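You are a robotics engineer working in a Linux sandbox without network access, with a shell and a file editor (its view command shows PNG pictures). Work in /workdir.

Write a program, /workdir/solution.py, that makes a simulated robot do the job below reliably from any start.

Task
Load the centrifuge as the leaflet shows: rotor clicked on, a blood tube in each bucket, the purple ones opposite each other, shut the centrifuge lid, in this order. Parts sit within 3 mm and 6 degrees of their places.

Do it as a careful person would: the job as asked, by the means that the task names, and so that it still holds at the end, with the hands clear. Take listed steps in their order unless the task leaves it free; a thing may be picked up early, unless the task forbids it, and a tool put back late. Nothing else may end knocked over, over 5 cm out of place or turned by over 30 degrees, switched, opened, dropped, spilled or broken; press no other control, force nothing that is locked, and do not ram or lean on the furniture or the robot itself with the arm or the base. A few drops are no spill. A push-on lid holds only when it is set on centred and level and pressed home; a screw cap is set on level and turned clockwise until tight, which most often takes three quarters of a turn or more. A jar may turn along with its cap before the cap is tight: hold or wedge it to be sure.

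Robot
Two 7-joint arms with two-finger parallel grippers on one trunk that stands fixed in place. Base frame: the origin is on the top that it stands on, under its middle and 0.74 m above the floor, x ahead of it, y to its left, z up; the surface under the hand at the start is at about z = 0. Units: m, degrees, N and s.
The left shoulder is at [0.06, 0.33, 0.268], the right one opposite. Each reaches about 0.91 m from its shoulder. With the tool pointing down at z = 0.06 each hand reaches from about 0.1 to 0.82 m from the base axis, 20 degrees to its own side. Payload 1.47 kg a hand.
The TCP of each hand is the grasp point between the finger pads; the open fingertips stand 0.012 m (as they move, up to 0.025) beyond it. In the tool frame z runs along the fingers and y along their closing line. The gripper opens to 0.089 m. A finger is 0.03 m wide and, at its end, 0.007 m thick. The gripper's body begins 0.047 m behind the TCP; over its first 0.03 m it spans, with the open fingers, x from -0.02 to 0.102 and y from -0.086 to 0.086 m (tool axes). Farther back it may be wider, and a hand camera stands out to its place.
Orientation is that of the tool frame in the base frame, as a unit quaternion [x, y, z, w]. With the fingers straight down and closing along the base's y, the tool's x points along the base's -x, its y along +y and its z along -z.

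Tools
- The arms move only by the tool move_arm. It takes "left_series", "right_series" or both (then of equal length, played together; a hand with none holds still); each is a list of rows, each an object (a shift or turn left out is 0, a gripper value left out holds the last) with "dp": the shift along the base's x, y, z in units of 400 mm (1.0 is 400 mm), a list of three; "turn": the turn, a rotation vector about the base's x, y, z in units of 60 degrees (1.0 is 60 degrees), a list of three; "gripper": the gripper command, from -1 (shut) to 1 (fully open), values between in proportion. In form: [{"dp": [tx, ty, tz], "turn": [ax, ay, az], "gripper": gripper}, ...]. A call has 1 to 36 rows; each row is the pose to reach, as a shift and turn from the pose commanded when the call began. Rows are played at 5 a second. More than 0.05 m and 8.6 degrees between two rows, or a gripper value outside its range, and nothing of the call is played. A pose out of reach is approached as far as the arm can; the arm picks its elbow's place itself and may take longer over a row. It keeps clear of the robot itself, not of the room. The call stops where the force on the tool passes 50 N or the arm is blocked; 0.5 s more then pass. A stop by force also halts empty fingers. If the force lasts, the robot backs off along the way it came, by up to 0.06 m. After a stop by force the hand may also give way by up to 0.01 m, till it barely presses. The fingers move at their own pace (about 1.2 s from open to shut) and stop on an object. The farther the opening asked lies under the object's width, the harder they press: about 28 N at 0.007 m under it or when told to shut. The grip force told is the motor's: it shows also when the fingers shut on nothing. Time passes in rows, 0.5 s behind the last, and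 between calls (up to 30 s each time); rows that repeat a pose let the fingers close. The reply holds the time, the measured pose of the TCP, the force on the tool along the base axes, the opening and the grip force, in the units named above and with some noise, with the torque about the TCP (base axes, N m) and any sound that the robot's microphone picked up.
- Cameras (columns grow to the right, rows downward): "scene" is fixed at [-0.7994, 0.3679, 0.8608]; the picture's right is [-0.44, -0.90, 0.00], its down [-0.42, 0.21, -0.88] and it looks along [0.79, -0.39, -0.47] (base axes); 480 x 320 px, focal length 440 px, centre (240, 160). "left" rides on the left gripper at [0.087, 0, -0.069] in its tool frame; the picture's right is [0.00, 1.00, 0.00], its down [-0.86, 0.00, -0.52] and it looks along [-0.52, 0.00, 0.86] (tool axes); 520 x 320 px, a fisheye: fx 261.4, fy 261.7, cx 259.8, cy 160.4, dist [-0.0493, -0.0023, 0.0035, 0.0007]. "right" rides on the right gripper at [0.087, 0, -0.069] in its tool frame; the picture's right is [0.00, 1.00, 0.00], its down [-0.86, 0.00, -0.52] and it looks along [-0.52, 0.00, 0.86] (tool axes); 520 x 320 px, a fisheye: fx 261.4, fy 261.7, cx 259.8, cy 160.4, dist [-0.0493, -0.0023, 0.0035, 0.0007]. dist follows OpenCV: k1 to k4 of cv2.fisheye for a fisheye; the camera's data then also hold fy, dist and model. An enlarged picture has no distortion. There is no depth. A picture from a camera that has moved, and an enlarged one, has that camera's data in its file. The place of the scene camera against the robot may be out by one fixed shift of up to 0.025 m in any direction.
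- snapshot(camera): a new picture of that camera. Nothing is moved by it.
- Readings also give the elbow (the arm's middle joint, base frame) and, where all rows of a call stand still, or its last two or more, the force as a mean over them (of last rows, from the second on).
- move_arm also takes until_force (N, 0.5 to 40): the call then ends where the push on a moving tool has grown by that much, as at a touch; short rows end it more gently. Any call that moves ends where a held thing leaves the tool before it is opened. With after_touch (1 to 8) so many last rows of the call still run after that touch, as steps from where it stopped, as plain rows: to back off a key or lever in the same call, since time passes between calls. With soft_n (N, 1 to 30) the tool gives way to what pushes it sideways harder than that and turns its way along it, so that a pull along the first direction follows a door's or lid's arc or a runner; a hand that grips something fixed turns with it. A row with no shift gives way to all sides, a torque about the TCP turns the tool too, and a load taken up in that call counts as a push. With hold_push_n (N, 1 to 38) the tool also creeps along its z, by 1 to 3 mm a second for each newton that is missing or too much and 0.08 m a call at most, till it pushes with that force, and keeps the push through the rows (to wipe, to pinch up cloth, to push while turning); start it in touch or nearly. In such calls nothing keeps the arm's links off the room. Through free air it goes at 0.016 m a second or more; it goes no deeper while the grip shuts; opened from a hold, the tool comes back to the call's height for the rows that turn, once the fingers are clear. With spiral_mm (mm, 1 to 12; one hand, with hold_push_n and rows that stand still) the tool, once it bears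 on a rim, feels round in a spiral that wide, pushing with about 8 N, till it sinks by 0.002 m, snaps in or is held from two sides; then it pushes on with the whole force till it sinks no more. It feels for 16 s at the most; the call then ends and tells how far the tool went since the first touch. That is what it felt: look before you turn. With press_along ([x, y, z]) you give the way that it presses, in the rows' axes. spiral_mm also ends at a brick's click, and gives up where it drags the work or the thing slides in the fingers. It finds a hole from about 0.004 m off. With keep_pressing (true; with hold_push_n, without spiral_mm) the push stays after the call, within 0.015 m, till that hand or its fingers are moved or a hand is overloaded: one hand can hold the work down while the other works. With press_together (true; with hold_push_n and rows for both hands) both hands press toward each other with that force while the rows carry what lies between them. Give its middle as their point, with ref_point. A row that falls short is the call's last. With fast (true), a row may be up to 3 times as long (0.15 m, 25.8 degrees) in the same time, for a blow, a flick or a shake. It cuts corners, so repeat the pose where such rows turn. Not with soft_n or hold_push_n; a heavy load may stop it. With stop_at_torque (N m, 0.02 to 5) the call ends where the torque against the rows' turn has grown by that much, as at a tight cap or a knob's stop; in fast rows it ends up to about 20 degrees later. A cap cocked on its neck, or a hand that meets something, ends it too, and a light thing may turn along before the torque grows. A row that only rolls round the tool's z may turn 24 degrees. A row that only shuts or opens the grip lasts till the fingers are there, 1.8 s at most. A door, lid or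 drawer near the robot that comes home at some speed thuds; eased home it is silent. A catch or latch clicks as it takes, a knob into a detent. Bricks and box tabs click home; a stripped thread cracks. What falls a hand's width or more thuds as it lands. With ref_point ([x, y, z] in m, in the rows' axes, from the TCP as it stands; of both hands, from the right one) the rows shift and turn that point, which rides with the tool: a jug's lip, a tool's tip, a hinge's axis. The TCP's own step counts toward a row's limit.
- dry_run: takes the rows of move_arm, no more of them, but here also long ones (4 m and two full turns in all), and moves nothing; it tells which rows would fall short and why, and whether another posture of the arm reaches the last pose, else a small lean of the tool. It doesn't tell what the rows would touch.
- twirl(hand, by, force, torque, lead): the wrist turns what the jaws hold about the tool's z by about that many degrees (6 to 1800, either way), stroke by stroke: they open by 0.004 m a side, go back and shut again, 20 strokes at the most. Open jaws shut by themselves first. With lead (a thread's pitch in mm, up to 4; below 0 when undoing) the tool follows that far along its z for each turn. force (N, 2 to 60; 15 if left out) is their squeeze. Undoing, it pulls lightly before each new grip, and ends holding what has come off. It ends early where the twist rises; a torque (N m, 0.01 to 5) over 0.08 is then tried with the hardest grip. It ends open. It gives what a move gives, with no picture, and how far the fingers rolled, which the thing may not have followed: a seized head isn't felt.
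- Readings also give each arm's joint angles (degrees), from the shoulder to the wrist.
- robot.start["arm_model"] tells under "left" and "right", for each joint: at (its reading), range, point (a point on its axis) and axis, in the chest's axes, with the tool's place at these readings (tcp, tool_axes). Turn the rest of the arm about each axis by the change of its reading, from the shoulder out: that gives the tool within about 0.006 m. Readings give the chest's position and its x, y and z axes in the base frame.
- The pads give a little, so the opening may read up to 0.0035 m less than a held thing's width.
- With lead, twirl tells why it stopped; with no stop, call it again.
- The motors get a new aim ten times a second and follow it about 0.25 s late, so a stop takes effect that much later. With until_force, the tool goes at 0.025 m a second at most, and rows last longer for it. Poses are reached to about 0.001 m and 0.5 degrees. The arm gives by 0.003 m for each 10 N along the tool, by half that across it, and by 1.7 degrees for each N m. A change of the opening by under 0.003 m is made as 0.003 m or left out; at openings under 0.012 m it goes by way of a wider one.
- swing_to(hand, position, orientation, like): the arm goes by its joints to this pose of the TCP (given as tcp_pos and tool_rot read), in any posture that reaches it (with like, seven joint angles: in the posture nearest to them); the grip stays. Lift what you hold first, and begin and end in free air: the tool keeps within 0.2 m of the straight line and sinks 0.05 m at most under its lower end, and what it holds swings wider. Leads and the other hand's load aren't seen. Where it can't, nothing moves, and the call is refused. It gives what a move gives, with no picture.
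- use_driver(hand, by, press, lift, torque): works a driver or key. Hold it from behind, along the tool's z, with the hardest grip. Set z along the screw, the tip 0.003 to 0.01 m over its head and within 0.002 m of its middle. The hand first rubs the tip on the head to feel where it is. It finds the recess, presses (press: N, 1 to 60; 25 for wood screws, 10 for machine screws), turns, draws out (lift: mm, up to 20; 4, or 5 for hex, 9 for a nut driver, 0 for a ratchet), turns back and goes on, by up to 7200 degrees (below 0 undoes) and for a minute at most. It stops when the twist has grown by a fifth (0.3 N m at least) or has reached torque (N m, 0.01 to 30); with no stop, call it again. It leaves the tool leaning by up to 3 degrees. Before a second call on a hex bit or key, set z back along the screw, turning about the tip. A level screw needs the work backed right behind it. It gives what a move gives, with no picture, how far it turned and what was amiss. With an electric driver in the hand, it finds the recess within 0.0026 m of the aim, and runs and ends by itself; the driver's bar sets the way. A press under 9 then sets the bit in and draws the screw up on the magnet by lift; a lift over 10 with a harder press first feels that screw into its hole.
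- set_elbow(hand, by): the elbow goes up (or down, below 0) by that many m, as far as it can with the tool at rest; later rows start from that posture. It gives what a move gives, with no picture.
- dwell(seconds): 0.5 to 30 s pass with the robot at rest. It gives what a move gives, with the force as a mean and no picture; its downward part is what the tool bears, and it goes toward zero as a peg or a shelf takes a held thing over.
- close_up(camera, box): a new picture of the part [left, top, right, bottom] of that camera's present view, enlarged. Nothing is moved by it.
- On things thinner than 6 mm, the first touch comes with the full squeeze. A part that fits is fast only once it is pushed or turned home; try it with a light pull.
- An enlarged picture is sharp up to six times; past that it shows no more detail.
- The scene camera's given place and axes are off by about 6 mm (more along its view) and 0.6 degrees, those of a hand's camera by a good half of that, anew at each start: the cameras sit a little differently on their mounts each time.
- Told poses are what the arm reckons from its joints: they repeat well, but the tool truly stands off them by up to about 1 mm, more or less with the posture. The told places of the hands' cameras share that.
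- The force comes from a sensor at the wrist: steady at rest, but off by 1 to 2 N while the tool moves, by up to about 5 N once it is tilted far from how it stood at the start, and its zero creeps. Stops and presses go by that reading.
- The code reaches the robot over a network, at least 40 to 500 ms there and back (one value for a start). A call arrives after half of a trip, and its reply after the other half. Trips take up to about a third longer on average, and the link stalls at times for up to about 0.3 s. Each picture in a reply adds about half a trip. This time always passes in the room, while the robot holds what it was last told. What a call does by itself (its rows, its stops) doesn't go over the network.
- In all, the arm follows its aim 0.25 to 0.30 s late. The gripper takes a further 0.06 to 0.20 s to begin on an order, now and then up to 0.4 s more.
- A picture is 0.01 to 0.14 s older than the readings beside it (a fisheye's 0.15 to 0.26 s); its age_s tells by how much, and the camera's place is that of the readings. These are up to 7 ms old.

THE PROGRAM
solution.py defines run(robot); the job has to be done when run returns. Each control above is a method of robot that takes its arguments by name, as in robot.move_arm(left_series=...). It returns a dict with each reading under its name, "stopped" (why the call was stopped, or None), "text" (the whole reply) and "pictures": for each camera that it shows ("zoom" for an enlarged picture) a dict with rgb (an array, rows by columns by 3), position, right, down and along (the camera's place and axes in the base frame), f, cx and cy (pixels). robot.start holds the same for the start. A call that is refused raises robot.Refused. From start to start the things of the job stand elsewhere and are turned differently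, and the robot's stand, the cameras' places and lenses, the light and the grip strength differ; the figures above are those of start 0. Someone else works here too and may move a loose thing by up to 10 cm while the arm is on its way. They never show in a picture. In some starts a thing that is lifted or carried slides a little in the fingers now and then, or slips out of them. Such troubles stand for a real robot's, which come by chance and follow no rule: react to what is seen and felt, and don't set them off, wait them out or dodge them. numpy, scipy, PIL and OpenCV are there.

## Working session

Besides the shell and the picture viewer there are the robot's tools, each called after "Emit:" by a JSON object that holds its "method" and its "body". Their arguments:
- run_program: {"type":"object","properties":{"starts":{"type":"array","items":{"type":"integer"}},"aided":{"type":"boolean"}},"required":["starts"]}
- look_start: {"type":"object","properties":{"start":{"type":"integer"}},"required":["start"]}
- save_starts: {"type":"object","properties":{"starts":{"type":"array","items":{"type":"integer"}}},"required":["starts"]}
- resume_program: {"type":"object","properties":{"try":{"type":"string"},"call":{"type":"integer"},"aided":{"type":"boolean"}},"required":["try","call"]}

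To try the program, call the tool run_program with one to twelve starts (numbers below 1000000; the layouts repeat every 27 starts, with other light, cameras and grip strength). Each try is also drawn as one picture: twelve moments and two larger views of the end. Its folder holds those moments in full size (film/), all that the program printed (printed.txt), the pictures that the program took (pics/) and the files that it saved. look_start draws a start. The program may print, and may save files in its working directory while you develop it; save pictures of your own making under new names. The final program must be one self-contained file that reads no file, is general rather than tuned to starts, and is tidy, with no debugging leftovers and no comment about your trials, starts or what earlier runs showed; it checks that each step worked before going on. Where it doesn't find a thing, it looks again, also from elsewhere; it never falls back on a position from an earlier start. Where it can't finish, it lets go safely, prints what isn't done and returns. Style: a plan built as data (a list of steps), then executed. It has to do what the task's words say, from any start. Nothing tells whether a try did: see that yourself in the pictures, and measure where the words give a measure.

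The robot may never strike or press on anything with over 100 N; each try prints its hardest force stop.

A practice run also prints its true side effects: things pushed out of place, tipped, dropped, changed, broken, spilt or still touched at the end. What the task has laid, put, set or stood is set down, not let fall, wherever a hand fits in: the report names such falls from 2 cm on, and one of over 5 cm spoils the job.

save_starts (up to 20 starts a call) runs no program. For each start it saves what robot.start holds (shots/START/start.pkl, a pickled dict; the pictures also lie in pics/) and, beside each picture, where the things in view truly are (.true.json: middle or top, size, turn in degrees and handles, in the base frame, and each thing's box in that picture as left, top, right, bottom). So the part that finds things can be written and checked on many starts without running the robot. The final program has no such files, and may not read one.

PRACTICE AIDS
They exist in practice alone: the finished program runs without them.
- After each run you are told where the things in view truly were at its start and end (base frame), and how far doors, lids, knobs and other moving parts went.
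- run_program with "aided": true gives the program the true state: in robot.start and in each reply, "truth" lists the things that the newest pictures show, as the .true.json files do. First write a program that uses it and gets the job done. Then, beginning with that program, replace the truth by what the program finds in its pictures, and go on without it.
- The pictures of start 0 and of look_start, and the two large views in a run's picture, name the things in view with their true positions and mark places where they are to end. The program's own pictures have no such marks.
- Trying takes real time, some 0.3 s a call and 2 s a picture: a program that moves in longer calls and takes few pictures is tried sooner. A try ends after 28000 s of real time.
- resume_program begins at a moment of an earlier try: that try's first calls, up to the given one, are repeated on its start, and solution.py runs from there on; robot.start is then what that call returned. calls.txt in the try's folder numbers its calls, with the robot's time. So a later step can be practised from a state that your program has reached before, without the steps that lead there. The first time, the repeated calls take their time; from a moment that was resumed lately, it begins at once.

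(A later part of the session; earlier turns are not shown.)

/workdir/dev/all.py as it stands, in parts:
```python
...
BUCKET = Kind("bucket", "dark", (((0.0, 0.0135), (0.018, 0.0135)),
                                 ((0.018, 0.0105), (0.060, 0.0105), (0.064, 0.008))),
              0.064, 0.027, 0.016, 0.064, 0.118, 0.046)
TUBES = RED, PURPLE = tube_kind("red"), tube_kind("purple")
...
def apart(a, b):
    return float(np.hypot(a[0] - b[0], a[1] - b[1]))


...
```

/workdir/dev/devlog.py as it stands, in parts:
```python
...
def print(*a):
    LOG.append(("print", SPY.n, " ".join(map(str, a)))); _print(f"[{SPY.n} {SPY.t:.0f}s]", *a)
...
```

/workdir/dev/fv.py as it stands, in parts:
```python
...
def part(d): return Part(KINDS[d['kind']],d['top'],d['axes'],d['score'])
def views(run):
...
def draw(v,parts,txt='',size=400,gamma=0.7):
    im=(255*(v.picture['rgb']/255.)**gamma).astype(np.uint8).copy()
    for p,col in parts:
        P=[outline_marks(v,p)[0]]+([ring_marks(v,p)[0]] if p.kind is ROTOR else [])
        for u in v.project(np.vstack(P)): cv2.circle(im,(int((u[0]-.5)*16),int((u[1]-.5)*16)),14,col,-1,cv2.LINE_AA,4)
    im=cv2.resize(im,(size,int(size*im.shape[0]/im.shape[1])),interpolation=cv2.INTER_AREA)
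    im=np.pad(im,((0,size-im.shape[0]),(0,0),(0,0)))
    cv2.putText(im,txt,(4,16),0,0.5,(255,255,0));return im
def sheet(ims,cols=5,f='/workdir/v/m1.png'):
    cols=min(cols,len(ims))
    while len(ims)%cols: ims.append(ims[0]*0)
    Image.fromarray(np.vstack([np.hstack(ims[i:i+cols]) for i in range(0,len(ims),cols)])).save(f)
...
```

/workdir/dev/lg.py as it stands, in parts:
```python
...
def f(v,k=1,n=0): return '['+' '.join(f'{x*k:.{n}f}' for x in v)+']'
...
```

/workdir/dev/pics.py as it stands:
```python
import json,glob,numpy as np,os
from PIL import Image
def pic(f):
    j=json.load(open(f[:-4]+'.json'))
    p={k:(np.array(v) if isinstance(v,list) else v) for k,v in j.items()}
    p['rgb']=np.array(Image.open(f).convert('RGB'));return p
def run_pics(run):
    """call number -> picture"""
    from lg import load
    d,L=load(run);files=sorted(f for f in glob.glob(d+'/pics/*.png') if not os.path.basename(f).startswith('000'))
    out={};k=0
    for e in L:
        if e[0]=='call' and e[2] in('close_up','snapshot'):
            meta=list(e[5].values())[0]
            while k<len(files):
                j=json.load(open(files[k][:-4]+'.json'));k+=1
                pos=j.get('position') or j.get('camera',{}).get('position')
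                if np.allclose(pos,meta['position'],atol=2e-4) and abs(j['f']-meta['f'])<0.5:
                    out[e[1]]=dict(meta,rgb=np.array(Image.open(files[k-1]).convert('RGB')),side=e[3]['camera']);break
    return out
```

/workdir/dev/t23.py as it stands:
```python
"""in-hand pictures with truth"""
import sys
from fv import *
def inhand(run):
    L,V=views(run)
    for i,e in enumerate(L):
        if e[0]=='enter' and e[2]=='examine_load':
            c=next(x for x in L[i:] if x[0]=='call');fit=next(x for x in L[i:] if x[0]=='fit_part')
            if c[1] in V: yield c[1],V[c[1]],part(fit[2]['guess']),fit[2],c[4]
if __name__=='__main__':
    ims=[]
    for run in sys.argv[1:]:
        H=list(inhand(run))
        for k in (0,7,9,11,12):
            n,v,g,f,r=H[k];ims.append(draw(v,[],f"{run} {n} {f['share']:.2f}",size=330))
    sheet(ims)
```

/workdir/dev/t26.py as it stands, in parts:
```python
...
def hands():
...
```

```bash
cd /workdir/dev; cat t25.py; echo ------; cat t26.py; echo ------; cat t27.py; echo -----; cat p3.py; echo -----; cat fv.py; echo ----; cat lg.py; ls /workdir; ls /workdir/tries 2>/dev/null | tail -20; ls -la /tmp/*.pkl
```

```text
"""dataset of in-hand pictures over a seat -> /tmp/hand.pkl"""
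import sys,pickle
from fv import *
from t24 import true_of
out=[]
for run in sys.argv[1:]:
    L,V=views(run);cal={};side=None
    spindles={};seated=[];rotor_deg=None;deg=None;true_rotor=None
    for e in L:
        if e[0]=='call':
            for t in e[4].get('truth',[]):
                if t['name']=='rotor' and abs(t['centre'][2]-0.108)<0.001: true_rotor=t
    for i,e in enumerate(L):
        if e[0]=='call' and e[2] in('close_up','snapshot'): side=e[3]['camera']
        if e[0]=='fit_centrifuge':
            spindles[side]=e[2][1]
            if deg is None: deg=e[2][2]
        if e[0]=='enter' and e[2]=='check_seat':
            fit=next(x for x in L[i:] if x[0]=='fit_part')[2];g=part(fit['guess'])
            if fit['share']>0.45:
                if g.kind is ROTOR: rotor_deg=deg+wrap(heading(fit['seen']['axes'][:,0])-deg,60)
                seated.append(fit['guess'])
        if e[0]=='enter' and e[2]=='examine_load':
            c=next(x for x in L[i:] if x[0]=='call');fit=next(x for x in L[i:] if x[0]=='fit_part')[2]
            if c[1] not in V: continue
            g=part(fit['guess']);t,_=true_of(g,c[4]);s=c[3]['camera']
            nxt=[x for x in L[i:] if x[0]=='call' and x[2]=='move_arm'][:2]
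            v=dict(V[c[1]].__dict__);v['channels']={}
            out.append(dict(run=run,n=c[1],view=v,guess=fit['guess'],seen=fit['seen'],share=fit['share'],gap=fit['gap'],true=t,spindle=spindles[s],degrees=deg,rotor_deg=rotor_deg,seated=list(seated),true_rotor=true_rotor,side=s,stop_z=nxt[1][4][s+'_tcp_pos'][2]))
pickle.dump(out,open('/tmp/hand.pkl','wb'));print(len(out))
------
from fv import *
import pickle
def hands():
    for o in pickle.load(open('/tmp/hand.pkl','rb')):
        v=View.__new__(View);v.__dict__.update(o['view']);v.channels={};v.__dict__.pop('colours',None);o['view']=v
        o['guess'],o['seen']=part(o['guess']),part(o['seen']);o['seated']=[part(p) for p in o['seated']];g=o['guess']
        if o['true'] is None or apart(g.top,o['spindle'])>0.07: continue
        tr=o['true_rotor'];c=np.array(tr['centre'])
        if g.kind is ROTOR: o['seat']=level(o['spindle'],g.kind.seat_z);o['true_seat']=c
        else:
            rings=o['spindle']+RING_PITCH*compass(o['rotor_deg']+60.*np.arange(6));k=np.linalg.norm((rings-g.top)[:,:2],axis=1).argmin();o['number']=k
            o['seat']=level(rings[k],g.kind.seat_z);tr_=c+RING_PITCH*compass(tr['yaw']+60.*np.arange(6));o['true_seat']=tr_[np.linalg.norm((tr_-g.top)[:,:2],axis=1).argmin()]
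        o['x']=unit(level(v.tool_turn[:,0],0.));o['y']=np.cross(UP,o['x'])
        yield o
if __name__=='__main__':
    from collections import defaultdict
    D=defaultdict(list)
    for o in hands():
        g=o['guess'];M=np.array([o['x'],o['y'],UP])*1000
        ep=M@(o['true']['centre']-g.at(g.kind.length/2));es=M@(o['true_seat']-o['seat'])
        if o['true'].get('tilt',0)<3: D[o['run'],o['side']].append(np.r_[ep,es[:2],(ep-es)[:2]])
    np.set_printoptions(precision=1,suppress=True,linewidth=200,sign=' ')
    for k,r in D.items(): r=np.array(r);print(*k,len(r),'part',r[:,:3].mean(0),r[:,:3].std(0),'seat',r[:,3:5].mean(0),r[:,3:5].std(0),'rel',r[:,5:].mean(0),np.abs(r[:,5:]).max(0))
------
from t26 import *
import lib
def hull_hides(view,pts3,points):
    hull=cv2.convexHull(view.project(pts3).astype(np.float32))
    return np.array([cv2.pointPolygonTest(hull,tuple(map(float,p)),False)>0 for p in view.project(points)])
def body_points(p,grow=0.001):
    ring=compass(np.arange(0,360,30.))@p.axes.T
    return np.vstack([p.at(d)+(p.kind.width/2+grow)*ring for d in(0,p.kind.length)])
def seat_shift(o,held):
    v=o['view'];rot=Part(ROTOR,level(o['spindle'],ROTOR.seat_z),about(UP,o['rotor_deg']))
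    filled=[sum(apart(p.top,c)<0.01 for p in o['seated'] if p.kind is not ROTOR) for c in ring_centres(rot)]
    covers=[body_points(held)]+[body_points(p) for p in o['seated'] if p.kind in TUBES]+[np.vstack([rot.at(d)+0.015*compass(np.arange(0,360,30.)) for d in (0,0.03)])]
    def free(P,N,cs):
        k=np.ones(len(P),bool)
        for c in cs: k&=~hull_hides(v,c,P)
        return P[k],N[k]
    def rings(view,r):
        P,N=ring_marks(view,r);C=ring_centres(r);k=np.array(filled)[cdist(P,C).argmin(1)]==0
        return free(P[k],N[k],covers+[body_points(p) for p in o['seated'] if p.kind is BUCKET])
    def mouths(view,r):
        M=[circle_marks(view,level(c,BUCKET.seat_z),MOUTH_RADIUS,count=24) for c,n in zip(ring_centres(r),filled) if n==1]
        return free(np.vstack([m[0] for m in M]),np.vstack([m[1] for m in M]),covers)
    E=[(rings,'light')]*(0 in filled)+[(mouths,'dark')]*(1 in filled)
    try: s,share=fit_part(v,rot,[(X,STILL,0.003),(Y,STILL,0.003)],o['gap'],E,reaches=(0.003,0.002,0.0012,0.0008))
    except ValueError: return 0*UP,0
    return s.top-rot.top,share
if __name__=='__main__':
    R=[]
    for o in hands():
        g=o['guess'];v=o['view']
        if g.kind is ROTOR or o['true'].get('tilt',0)>3: continue
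        M=np.array([o['x'],o['y']])*1000;y=v.tool_turn[:,1]
        a,sa=fit_part(v,g,[(o['x'],STILL,0.003),(y,STILL,0.0003)],o['gap'])
        b,sb=fit_part(v,g,[(o['x'],STILL,0.003),(y,STILL,0.0003),(UP,STILL,0.0005),(STILL,y,2),(STILL,o['x'],1)],o['gap'])
        sh,ss=seat_shift(o,g)
        true=M@(np.array(o['true']['centre'])-o['true_seat']);mid=lambda p:p.at(p.kind.length/2)
        R.append(np.r_[g.kind is BUCKET,sa,sb,ss,true-M@(mid(g)-o['seat']),true-M@(mid(a)-o['seat']),true-M@(mid(g)-o['seat']-sh),true-M@(mid(a)-o['seat']-sh),true-M@(mid(b)-o['seat']-sh),o['stop_z'],o['n']])
    R=np.array(R);np.save('/tmp/R.npy',R)
    np.set_printoptions(precision=2,suppress=True,linewidth=200,sign=' ')
    for k in(1,0):
        r=R[R[:,0]==k];print('shares',np.percentile(r[:,1:4],[0,5,25,50],axis=0).T.ravel())
        print('mean',r[:,4:14].mean(0));print('std ',r[:,4:14].std(0));print('max ',np.abs(r[:,4:14]).max(0))
    print(R[(R[:,0]==1)&(R[:,14]>0.14)][:,1:])
-----
import numpy as np
from scipy.spatial.transform import Rotation as R
def run(robot):
    H='right';st={'r':robot.start}
    pos=lambda:np.array(st['r'][H+'_tcp_pos']);rot=lambda:R.from_quat(st['r'][H+'_tool_rot'])
    home,R0=pos(),rot();x,y,_=R0.as_matrix().T
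    def go(p,step=0.02,turn=False,**k):
        d=p-pos();n=int(np.linalg.norm(d)/step)+1;tw=(R0*rot().inv()).as_rotvec(degrees=True)/60*turn
        st['r']=robot.move_arm(**{H+'_series':[{'dp':(d*i/n/0.4).tolist(),'turn':(tw*i/n).tolist()} for i in range(1,n+1)]},**k);return st['r']
    def grip(g): st['r']=robot.move_arm(**{H+'_series':[{'gripper':g}]})
    def truth():
        T=[t for t in robot.close_up(camera=H,box=[160,60,360,260])['truth'] if t['name']=='bucket'];t=min(T,key=lambda t:np.linalg.norm(np.array(t['centre'])-pos()))
        return f"c{np.round(np.array(t['centre'])*1000)} tilt{t.get('tilt',0)}"
    base=home+np.array([-0.0003,0.0008,0])
    def insert(policy):
        log=[];k=0
        for _ in range(10):
            z0=pos()[2];f,soft=policy[k]
            go(np.r_[pos()[:2],0.163 if soft and z0>0.166 else 0.123],step=0.004,until_force=f,**({'soft_n':soft} if soft else {}));log.append(f"{pos()[2]*1000:.0f}")
            if pos()[2]<0.131: break
            k=k+1 if z0-pos()[2]<0.002 or (z0>0.175 and pos()[2]>0.166) else max(k-1,0)
            if k==len(policy): break
        return log
    P={'stiff':[(5,0),(8,0),(11,0),(14,0)],'s3':[(8,3),(12,3),(12,3)],'s2':[(8,2),(12,2),(12,2)]}
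    for dx,dy in [(0,0),(2,0),(-2,0),(0,2),(0,-2),(2,2),(-2,-2),(3,0),(-3,0),(0,3),(0,-3)]:
      out=[]
      for name,pol in P.items():
        p=base+(dx*x+dy*y)/1000;p[2]=0.18;go(p,turn=True);p0=pos()
        log=insert(pol);d=(pos()-p0)*1000
        out.append(f"{name} {'>'.join(log)} d{d@x:.1f},{d@y:.1f} {truth()[-12:]}")
        if pos()[2]>0.14:
            go(np.r_[pos()[:2],0.18],step=0.004,until_force=6);go(np.r_[base[:2],0.18],turn=True);insert(P['stiff'])
            if pos()[2]>0.14: print(dx,dy,out,'stuck');return
        grip(-0.2);go(np.r_[base[:2],0.127],turn=True);grip(-1)
        go(np.r_[pos()[:2],0.18],step=0.004,until_force=8)
        if pos()[2]<0.175: print(dx,dy,out,'lift stuck');return
      print(dx,dy,' | '.join(out))
-----
"""overlay logged fits on their pictures: fv.py RUN call call ..."""
import sys
from lib import *
from pics import *
from lg import load
KINDS={k.name:k for k in STOCK}
def part(d): return Part(KINDS[d['kind']],d['top'],d['axes'],d['score'])
def views(run):
    d,L=load(run);P=run_pics(run);cal={};out={};last=None
    for e in L:
        if e[0]=='call' and e[1] in P: last=P[e[1]]['side']
        if e[0]=='fit_centrifuge': cal[last]=dict(fix=e[2][0])
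        if e[0]=='fit_part': cal[last]['white']=e[2]['white']
    for n,p in P.items():
        c=cal.get(p['side'],{});out[n]=View(p,c.get('fix',np.zeros(6)),c.get('white',np.ones(3)))
    return L,out
def draw(v,parts,txt='',size=400,gamma=0.7):
    im=(255*(v.picture['rgb']/255.)**gamma).astype(np.uint8).copy()
    for p,col in parts:
        P=[outline_marks(v,p)[0]]+([ring_marks(v,p)[0]] if p.kind is ROTOR else [])
        for u in v.project(np.vstack(P)): cv2.circle(im,(int((u[0]-.5)*16),int((u[1]-.5)*16)),14,col,-1,cv2.LINE_AA,4)
    im=cv2.resize(im,(size,int(size*im.shape[0]/im.shape[1])),interpolation=cv2.INTER_AREA)
    im=np.pad(im,((0,size-im.shape[0]),(0,0),(0,0)))
    cv2.putText(im,txt,(4,16),0,0.5,(255,255,0));return im
def sheet(ims,cols=5,f='/workdir/v/m1.png'):
    cols=min(cols,len(ims))
    while len(ims)%cols: ims.append(ims[0]*0)
    Image.fromarray(np.vstack([np.hstack(ims[i:i+cols]) for i in range(0,len(ims),cols)])).save(f)
if __name__=='__main__':
    L,V=views(sys.argv[1]);ims=[]
    for n in map(int,sys.argv[2:]):
        n=max(k for k in V if k<=n)
        F=[e[2] for e in L if e[0]=='fit_part' and e[1]==n]
        ims.append(draw(V[n],[(part(f['seen']),(0,255,0)) for f in F],f"{n} "+' '.join(f"{f['share']:.2f}" for f in F)))
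    sheet(ims)
----
import sys,pickle,glob,numpy as np
from scipy.spatial.transform import Rotation as R
def load(run):
    r,_,s=str(run).partition(':');d=glob.glob(f'/workdir/runs/{int(r):03d}_start{s or "*"}')[0];return d,pickle.load(open(d+'/log.pkl','rb'))
def f(v,k=1,n=0): return '['+' '.join(f'{x*k:.{n}f}' for x in v)+']'
def show(run,a=0,b=10**9,brief=False):
    d,L=load(run)
    for e in L:
        if not a<=e[1]<=b: continue
        if e[0]=='call':
            _,n,name,kw,r,p=e
            if name in('close_up','snapshot','dry_run'):
                if not brief: print(n,name,kw.get('camera'))
                continue
            h=kw.get('hand') or [k[:-7] for k in kw if k.endswith('_series')][0]
            extra=[l for l in r['text'].split('\n') if not l.startswith(('t:','left_','right_','chest','left joints','right joints','stopped in row'))]
            if brief and not(r['stopped'] or extra): continue
            s=f"{n} {r['t']:.0f}s {h[0]} {name[:5]} {f(r[h+'_tcp_pos'],1000,1)} F{f(r[h+'_ft_force'],1,1)} g{r[h+'_finger_gap']*1000:.1f}"
            if name=='swing_to': s+=f" q{f(r[h+'_joint angles'])} dq{np.abs(np.array(r[h+'_joint angles'])-kw['like']).max():.0f}"
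            else:
                rows=kw[h+'_series'];s+=f" {len(rows)}r "+(f(rows[-1]['dp'],400) if 'dp' in rows[-1] else '')+' '.join(f'{k}={v}' for k,v in kw.items() if not k.endswith('series'))
            if r['stopped']: s+=' STOP '+(r['stopped'][:18] if 'as was asked' in r['stopped'] else r['stopped'][:150])
            print(s,' | '.join(extra)[:260])
        elif e[0]=='fit_part':
            x=e[2];print('   fit',x['guess']['kind'],x['free'],f(x['seen']['top'],1000,1),'d',f(x['seen']['top']-x['guess']['top'],1000,1),f"tilt {np.degrees(np.arccos(min(1,x['seen']['axes'][:,2]@x['guess']['axes'][:,2]))):.1f} share {x['share']:.2f}")
        elif e[0]=='fit_centrifuge': print('   cal',f(e[2][0][:3],1000,1),f(e[2][0][3:],57.3,2),f(e[2][1],1000,1),round(e[2][2],2),round(e[2][3],2))
        elif e[0]=='waiting': print('   waiting',' '.join(f"{p['kind'][:2]}{f(p['top'][:2],1000)}{p['score']:.1f}" for p in e[2]))
        elif e[0]=='chosen': print('   chosen',e[2]['kind'],f(e[2]['top'][:2],1000),e[3],round(e[4],1),'lean',round(np.degrees(np.arcsin(e[5][2,0]))))
        elif e[0]=='enter':
            if e[2] in('search','shut_lid','set_down'): print('  >',e[2])
        elif e[0]=='refused': print(e[1],'REFUSED',e[2],f(e[3].get('like',[])),e[4][:300])
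        else: print('  ##',e[2][:200])
if __name__=='__main__':
    a=[x for x in sys.argv[1:] if x!='-b'];show(a[0],*map(int,a[1:]),brief='-b' in sys.argv)
dev
pics
runs
shots
solution.py
start0
v
-rw-r--r-- 1 agent agent      7307 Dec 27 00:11 /tmp/fail.pkl
-rw-r--r-- 1 agent agent 151212980 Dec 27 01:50 /tmp/hand.pkl
-rw-r--r-- 1 agent agent  52270355 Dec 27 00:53 /tmp/wide.pkl
```

```bash
cd /workdir/dev; cat lib.py | head -20; cat t24.py | head -20; cat > t30.py <<'E'
from t26 import *
H=[o for o in hands()]
print(len(H))
B=[o for o in H if o['guess'].kind is BUCKET]
T=[o for o in H if o['guess'].kind in TUBES]
ims=[draw(o['view'],[(o['seen'],(0,255,0))],f"{o['run']} {o['n']} {o['share']:.2f}",size=480) for o in B[2:60:15]+T[1:60:15]]
sheet(ims,4)
E
python3 t30.py
```

```text
import glob
exec(compile(''.join(open(f).read() for f in sorted(glob.glob('/workdir/dev/src/*.py'))),'/workdir/dev/all.py','exec'))
open('/workdir/dev/all.py','w').write(''.join(open(f).read() for f in sorted(glob.glob('/workdir/dev/src/*.py'))))
"""true vs believed in-hand pose at examine_load; texts of unusual stops"""
import sys
from fv import *
from t23 import inhand
NAME={'rotor':'rotor','bucket':'bucket'}
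def true_of(g,r):
    T=[t for t in r.get('truth',[]) if t['name']==NAME.get(g.kind.name,'blood tube')]
    c=g.at(g.kind.length/2)
    return min(T,key=lambda t:np.linalg.norm(t['centre']-c),default=None),c
if __name__=='__main__':
  for run in sys.argv[1:]:
    out=[]
    for n,v,g,fi,r in inhand(run):
        t,c=true_of(g,r)
        if t is None: out.append(f'{n}:none');continue
        d=(t['centre']-c)*1000;x=level(v.tool_turn[:,0],0.);x=unit(x);y=v.tool_turn[:,1]
        tilt=t.get('tilt',0)
        if np.linalg.norm(d)>2.2 or tilt>2.5: out.append(f"{n}{g.kind.name[:2]}: x{d@x:.1f} y{d@y:.1f} z{d[2]:.1f} tilt{tilt} sh{fi['share']:.2f};")
    print(run,' '.join(out))
    d,L=load(run)
181
```

View /workdir/v/m1.png

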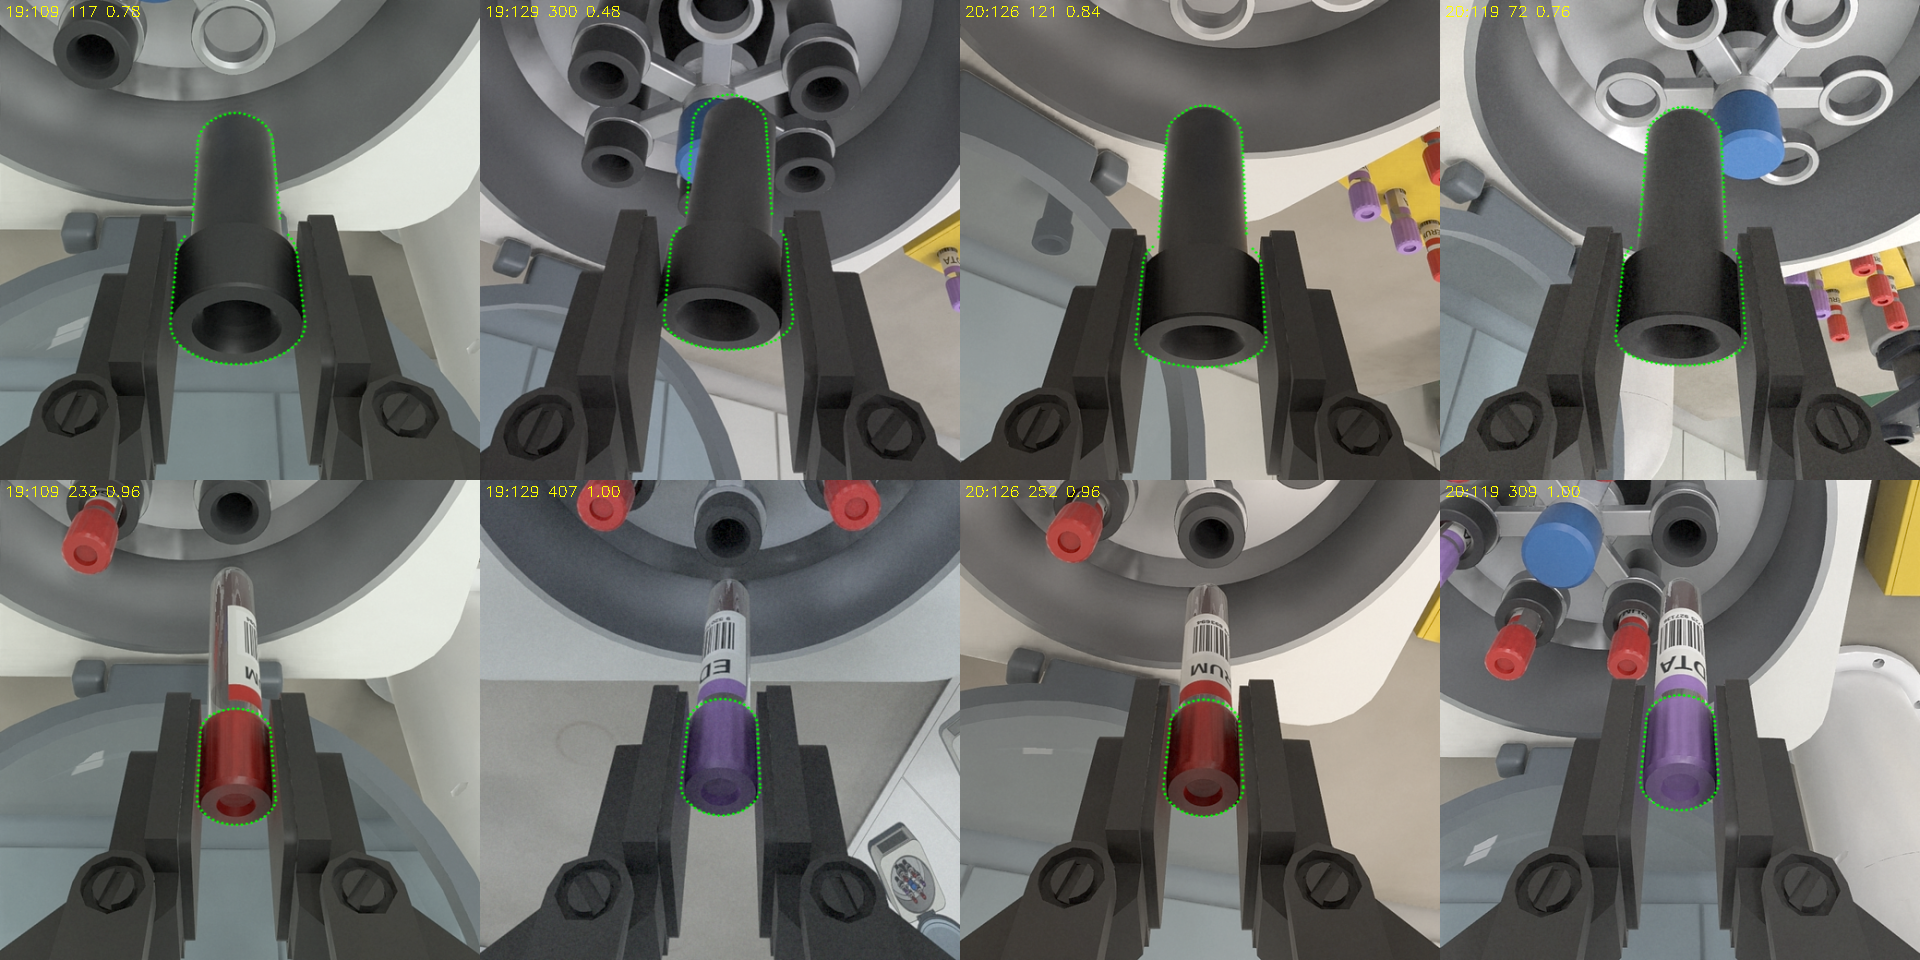

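```bash
cd /workdir; ls runs | tail -8; d=$(ls -d runs/* | tail -1); cat $d/printed.txt | cut -c1-260 | head -20; cd dev; python3 lg.py 20:115 -b | grep -v "STOP the push\|STOP it was\|waiting" | tail -50 | cut -c1-200
```

```text
020_start118
020_start119
020_start123
020_start124
020_start126
020_start131
021_start131
022_start131
0 0 stiff 171>127 d0.8,-0.3   87.] tilt2 | s3 163>127 d-0.2,-0.3   86.] tilt0 | s2 163>127 d-0.5,-0.8   86.] tilt0
2 0 stiff 127 d-2.0,0.2   86.] tilt1 | s3 163>128 d-2.1,-0.1   86.] tilt1 | s2 163>128 d-1.8,0.6   86.] tilt0
-2 0 stiff 171>128 d1.0,0.5   87.] tilt2 | s3 163>162>128 d1.6,0.2   87.] tilt4 | s2 162>161>127 d1.2,0.4   87.] tilt3
0 2 stiff 171>128 d0.4,-0.9   86.] tilt0 | s3 163>128 d-0.1,-0.8   86.] tilt1 | s2 163>162>128 d0.3,-0.8   87.] tilt2
0 -2 stiff 171>170>170>127 d-0.7,2.1   86.] tilt1 | s3 162>127 d-0.6,0.9   86.] tilt0 | s2 162>127 d0.4,1.1   86.] tilt0
2 2 ['stiff 167>127 d-1.4,-0.8   86.] tilt0'] lift stuck
  > search
   chosen bucket [174 -127] left 4.8 lean 0
  > search
  > search
  > search
   chosen bucket [-133 81] left 4.2 lean -8
  ## hang a bucket in ring 6: no bucket could be taken where it seemed to be
  > search
  > search
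  > search
   chosen bucket [180 -22] right 7.6 lean 0
  > search
  > search
  > search
   chosen bucket [213 62] right 3.9 lean 0
   fit bucket 2 [225.2 38.7 64.0] d [3.8 -0.9 0.0] tilt 0.0 share 0.30
   fit bucket 2 [223.2 40.5 64.0] d [2.1 -4.1 0.0] tilt 0.0 share 0.18
   fit bucket 2 [216.6 43.1 64.0] d [-4.2 -6.5 0.0] tilt 0.0 share 0.18
   fit bucket 2 [220.9 30.1 64.0] d [-0.8 -4.5 0.0] tilt 0.0 share 0.16
  > search
  > search
  > search
   chosen bucket [-135 -81] right 4.5 lean -8
  > search
  > search
  > search
  > search
  > search
  > search
  > search
  > search
  > search
  > search
  > search
  > search
  ## hang a bucket in ring 6: no bucket found within reach
  > search
  > search
  > search
  > search
  > search
  > search
  > search
  > search
  > search
  > search
  > search
  > search
  ## hang a bucket in ring 6: no bucket found within reach
  ## Not done: hang a bucket in ring 6; put a red tube in bucket 2; put a red tube in bucket 3; put a red tube in bucket 5; put a red tube in bucket 6; put a purple tube in bucket 1; put a purple tube
```

```bash
cd /workdir/dev; cat t12.py; python3 lg.py 20:115 -b | grep -n "chosen bucket\|fit bucket 2\|##" | cut -c1-160 | sed -n 30,100p
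```

```text
from fv import *
import sys
run=sys.argv[1];L,V=views(run);ims=[]
class H:
    def __init__(s,v,gap): s.v=v;s.gap=gap
    def zoom(s,*a): return s.v
last=None;T={}
for e in L:
    if e[0]=='call' and 'truth' in e[4]: T[e[1]]=e[4]['truth']
    if e[0]=='chosen': ch=part(e[2])
    if e[0]=='enter' and e[2]=='examine':
        n=e[1]+1;r=Job.examine(None,H(V[n],wide_gap(ch.kind)),ch)
        tr=min([t for t in T.get(n,[])] or [None],key=lambda t:apart(t['centre'],ch.top) if t else 0)
        sh=fit_part(V[n],r,[(X,STILL,0.01),(Y,STILL,0.01)],wide_gap(ch.kind))[1] if r else 0
        print(n,ch.kind.name,r and (r.top[:2]*1000).round(1),tr and tr['centre'],round(sh,2))
        if ch.kind in TUBES: ims.append(draw(V[n],[(r,(0,255,0))] if r else [],f'{n} {sh:.2f}',size=300))
sheet(ims,8)
59:   fit bucket 2 [382.3 149.0 64.0] d [0.1 -1.8 0.0] tilt 0.0 share 0.81
60:   fit bucket 2 [382.3 149.0 64.0] d [1.3 3.1 0.0] tilt 0.0 share 0.81
61:   fit bucket 2 [382.0 144.7 64.0] d [2.2 3.7 0.0] tilt 0.0 share 0.31
62:   fit bucket 2 [382.3 149.0 64.0] d [-1.1 -6.6 0.0] tilt 0.0 share 0.81
63:   fit bucket 2 [337.3 -192.9 226.1] d [-0.2 0.2 -0.0] tilt 0.0 share 0.61
65:   fit bucket 2 [338.1 -192.7 118.0] d [-0.2 0.3 0.0] tilt 0.0 share 0.77
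66:   chosen bucket [209 -135] left 4.6 lean 0
68:   fit bucket 2 [215.2 -134.6 64.0] d [-0.1 2.6 0.0] tilt 0.0 share 0.39
69:   fit bucket 2 [215.1 -134.6 64.0] d [4.7 2.4 0.0] tilt 0.0 share 0.39
70:   fit bucket 2 [208.9 -134.3 64.0] d [3.5 2.5 0.0] tilt 0.0 share 0.41
71:   fit bucket 2 [217.4 -134.9 64.0] d [-3.0 2.4 0.0] tilt 0.0 share 0.24
72:   chosen bucket [237 -110] left 6.9 lean -28
78:   chosen bucket [207 -135] left 3.6 lean 8
80:   fit bucket 2 [210.1 -135.2 64.0] d [-0.6 0.5 0.0] tilt 0.0 share 0.53
81:   fit bucket 2 [213.2 -138.3 64.0] d [-0.9 1.1 0.0] tilt 0.0 share 0.24
82:   fit bucket 2 [215.3 -142.8 64.0] d [-2.1 0.3 0.0] tilt 0.0 share 0.16
83:   fit bucket 2 [210.1 -135.2 64.0] d [2.7 -3.3 0.0] tilt 0.0 share 0.53
90:   chosen bucket [210 -135] right 4.9 lean -18
98:   chosen bucket [150 -44] right 2.9 lean 0
106:   chosen bucket [214 -136] right 5.7 lean 8
108:   fit bucket 2 [210.5 -134.6 64.0] d [-0.1 -2.1 0.0] tilt 0.0 share 0.51
109:   fit bucket 2 [210.5 -134.6 64.0] d [-3.7 1.4 0.0] tilt 0.0 share 0.51
110:   fit bucket 2 [214.6 -136.4 64.0] d [-3.1 3.2 0.0] tilt 0.0 share 0.22
111:   fit bucket 2 [208.7 -133.0 64.0] d [1.6 -4.1 0.0] tilt 0.0 share 0.31
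118:   chosen bucket [211 -136] left 7.9 lean 20
120:   fit bucket 2 [210.2 -134.7 64.0] d [1.0 -0.4 0.0] tilt 0.0 share 0.84
121:   fit bucket 2 [210.2 -134.7 64.0] d [-3.9 -1.3 0.0] tilt 0.0 share 0.84
122:   fit bucket 2 [214.3 -132.5 64.0] d [-4.8 0.1 0.0] tilt 0.0 share 0.28
123:   fit bucket 2 [210.2 -134.7 64.0] d [5.9 0.5 0.0] tilt 0.0 share 0.82
130:   chosen bucket [210 -135] left 6.5 lean 12
132:   fit bucket 2 [210.4 -134.7 64.0] d [4.2 -1.9 0.0] tilt 0.0 share 0.69
133:   fit bucket 2 [210.4 -134.7 64.0] d [-0.8 -2.3 0.0] tilt 0.0 share 0.70
134:   fit bucket 2 [214.5 -132.8 64.0] d [-1.7 -0.7 0.0] tilt 0.0 share 0.32
135:   fit bucket 2 [203.6 -133.8 64.0] d [2.4 -0.6 0.0] tilt 0.0 share 0.28
136:  ## hang a bucket in ring 6: no bucket could be taken where it seemed to be
143:   chosen bucket [210 -135] left 8.0 lean 8
145:   fit bucket 2 [210.0 -135.3 64.0] d [-0.6 0.3 0.0] tilt 0.0 share 0.52
146:   fit bucket 2 [210.0 -135.3 64.0] d [-3.0 4.7 0.0] tilt 0.0 share 0.52
147:   fit bucket 2 [216.3 -142.1 64.0] d [0.9 2.3 0.0] tilt 0.0 share 0.21
148:   fit bucket 2 [210.0 -135.3 64.0] d [1.7 -4.1 0.0] tilt 0.0 share 0.52
155:   chosen bucket [211 -136] left 7.3 lean -8
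163:   chosen bucket [178 -21] left 2.4 lean 0
171:   chosen bucket [212 -136] left 9.5 lean 0
173:   fit bucket 2 [210.0 -134.1 64.0] d [-2.3 0.4 0.0] tilt 0.0 share 0.36
174:   fit bucket 2 [210.0 -134.1 64.0] d [1.2 -3.1 0.0] tilt 0.0 share 0.34
175:   fit bucket 2 [205.7 -128.3 64.0] d [0.5 -0.8 0.0] tilt 0.0 share 0.21
176:   fit bucket 2 [215.4 -140.3 64.0] d [-0.6 -2.3 0.0] tilt 0.0 share 0.31
183:   chosen bucket [133 -88] right 3.0 lean 0
195:   chosen bucket [199 -110] right 2.9 lean 8
197:   fit bucket 2 [210.7 -134.3 64.0] d [0.0 -3.0 0.0] tilt 0.0 share 0.60
198:   fit bucket 2 [210.7 -134.3 64.0] d [-0.7 1.9 0.0] tilt 0.0 share 0.60
199:   fit bucket 2 [210.3 -138.8 64.0] d [-1.8 2.3 0.0] tilt 0.0 share 0.22
200:   fit bucket 2 [210.4 -132.1 64.0] d [0.4 -5.8 0.0] tilt 0.0 share 0.35
207:   chosen bucket [154 22] left 2.7 lean 0
209:   fit bucket 2 [167.5 14.0 64.0] d [1.9 -1.6 0.0] tilt 0.0 share 0.32
210:   fit bucket 2 [168.7 12.9 64.0] d [-1.5 -4.6 0.0] tilt 0.0 share 0.28
211:   fit bucket 2 [177.3 19.1 64.0] d [2.5 -0.2 0.0] tilt 0.0 share 0.37
212:   fit bucket 2 [161.8 10.2 64.0] d [0.9 -3.6 0.0] tilt 0.0 share 0.26
219:   chosen bucket [144 11] right 4.4 lean 0
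221:  ## hang a bucket in ring 6: no bucket could be taken where it seemed to be
228:   chosen bucket [169 -8] left 2.4 lean 0
236:   chosen bucket [321 18] left 3.9 lean 8
244:   chosen bucket [292 -67] right 3.8 lean 8
252:   chosen bucket [311 22] left 4.4 lean -8
270:   chosen bucket [226 -67] left 5.6 lean 8
272:   fit bucket 2 [227.0 -54.4 64.0] d [-1.8 3.6 0.0] tilt 0.0 share 0.23
273:   fit bucket 2 [226.9 -54.4 64.0] d [-1.6 -1.4 0.0] tilt 0.0 share 0.23
274:   fit bucket 2 [231.4 -50.0 64.0] d [3.1 -2.1 0.0] tilt 0.0 share 0.22
275:   fit bucket 2 [230.3 -59.3 64.0] d [1.3 3.7 0.0] tilt 0.0 share 0.13
282:   chosen bucket [167 -10] right 4.8 lean 0
290:   chosen bucket [154 8] left 4.1 lean 0
```

```bash
cd /workdir/dev; cat > t31.py <<'E'
from fv import *
ims=[]
for run,pos in(('20:115',(0.2105,-0.1345)),('20:118',(0.068,-0.042))):
    L,V=views(run);ch=None
    for e in L:
        if e[0]=='chosen': ch=part(e[2])
        if e[0]=='enter' and e[2]=='examine' and ch.kind is BUCKET and apart(ch.top,pos)<0.03:
            n=e[1]+1;F=[x[2] for x in L if x[0]=='fit_part' and x[1]==n];f=max(F,key=lambda f:f['share'],default=None)
            ims.append(draw(V[n],[(part(f['seen']),(0,255,0))] if f else [],f"{run} {n} {f and round(f['share'],2)}",size=320))
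print(len(ims));sheet(ims[:18],6)
E
python3 t31.py
```

```text
20
```

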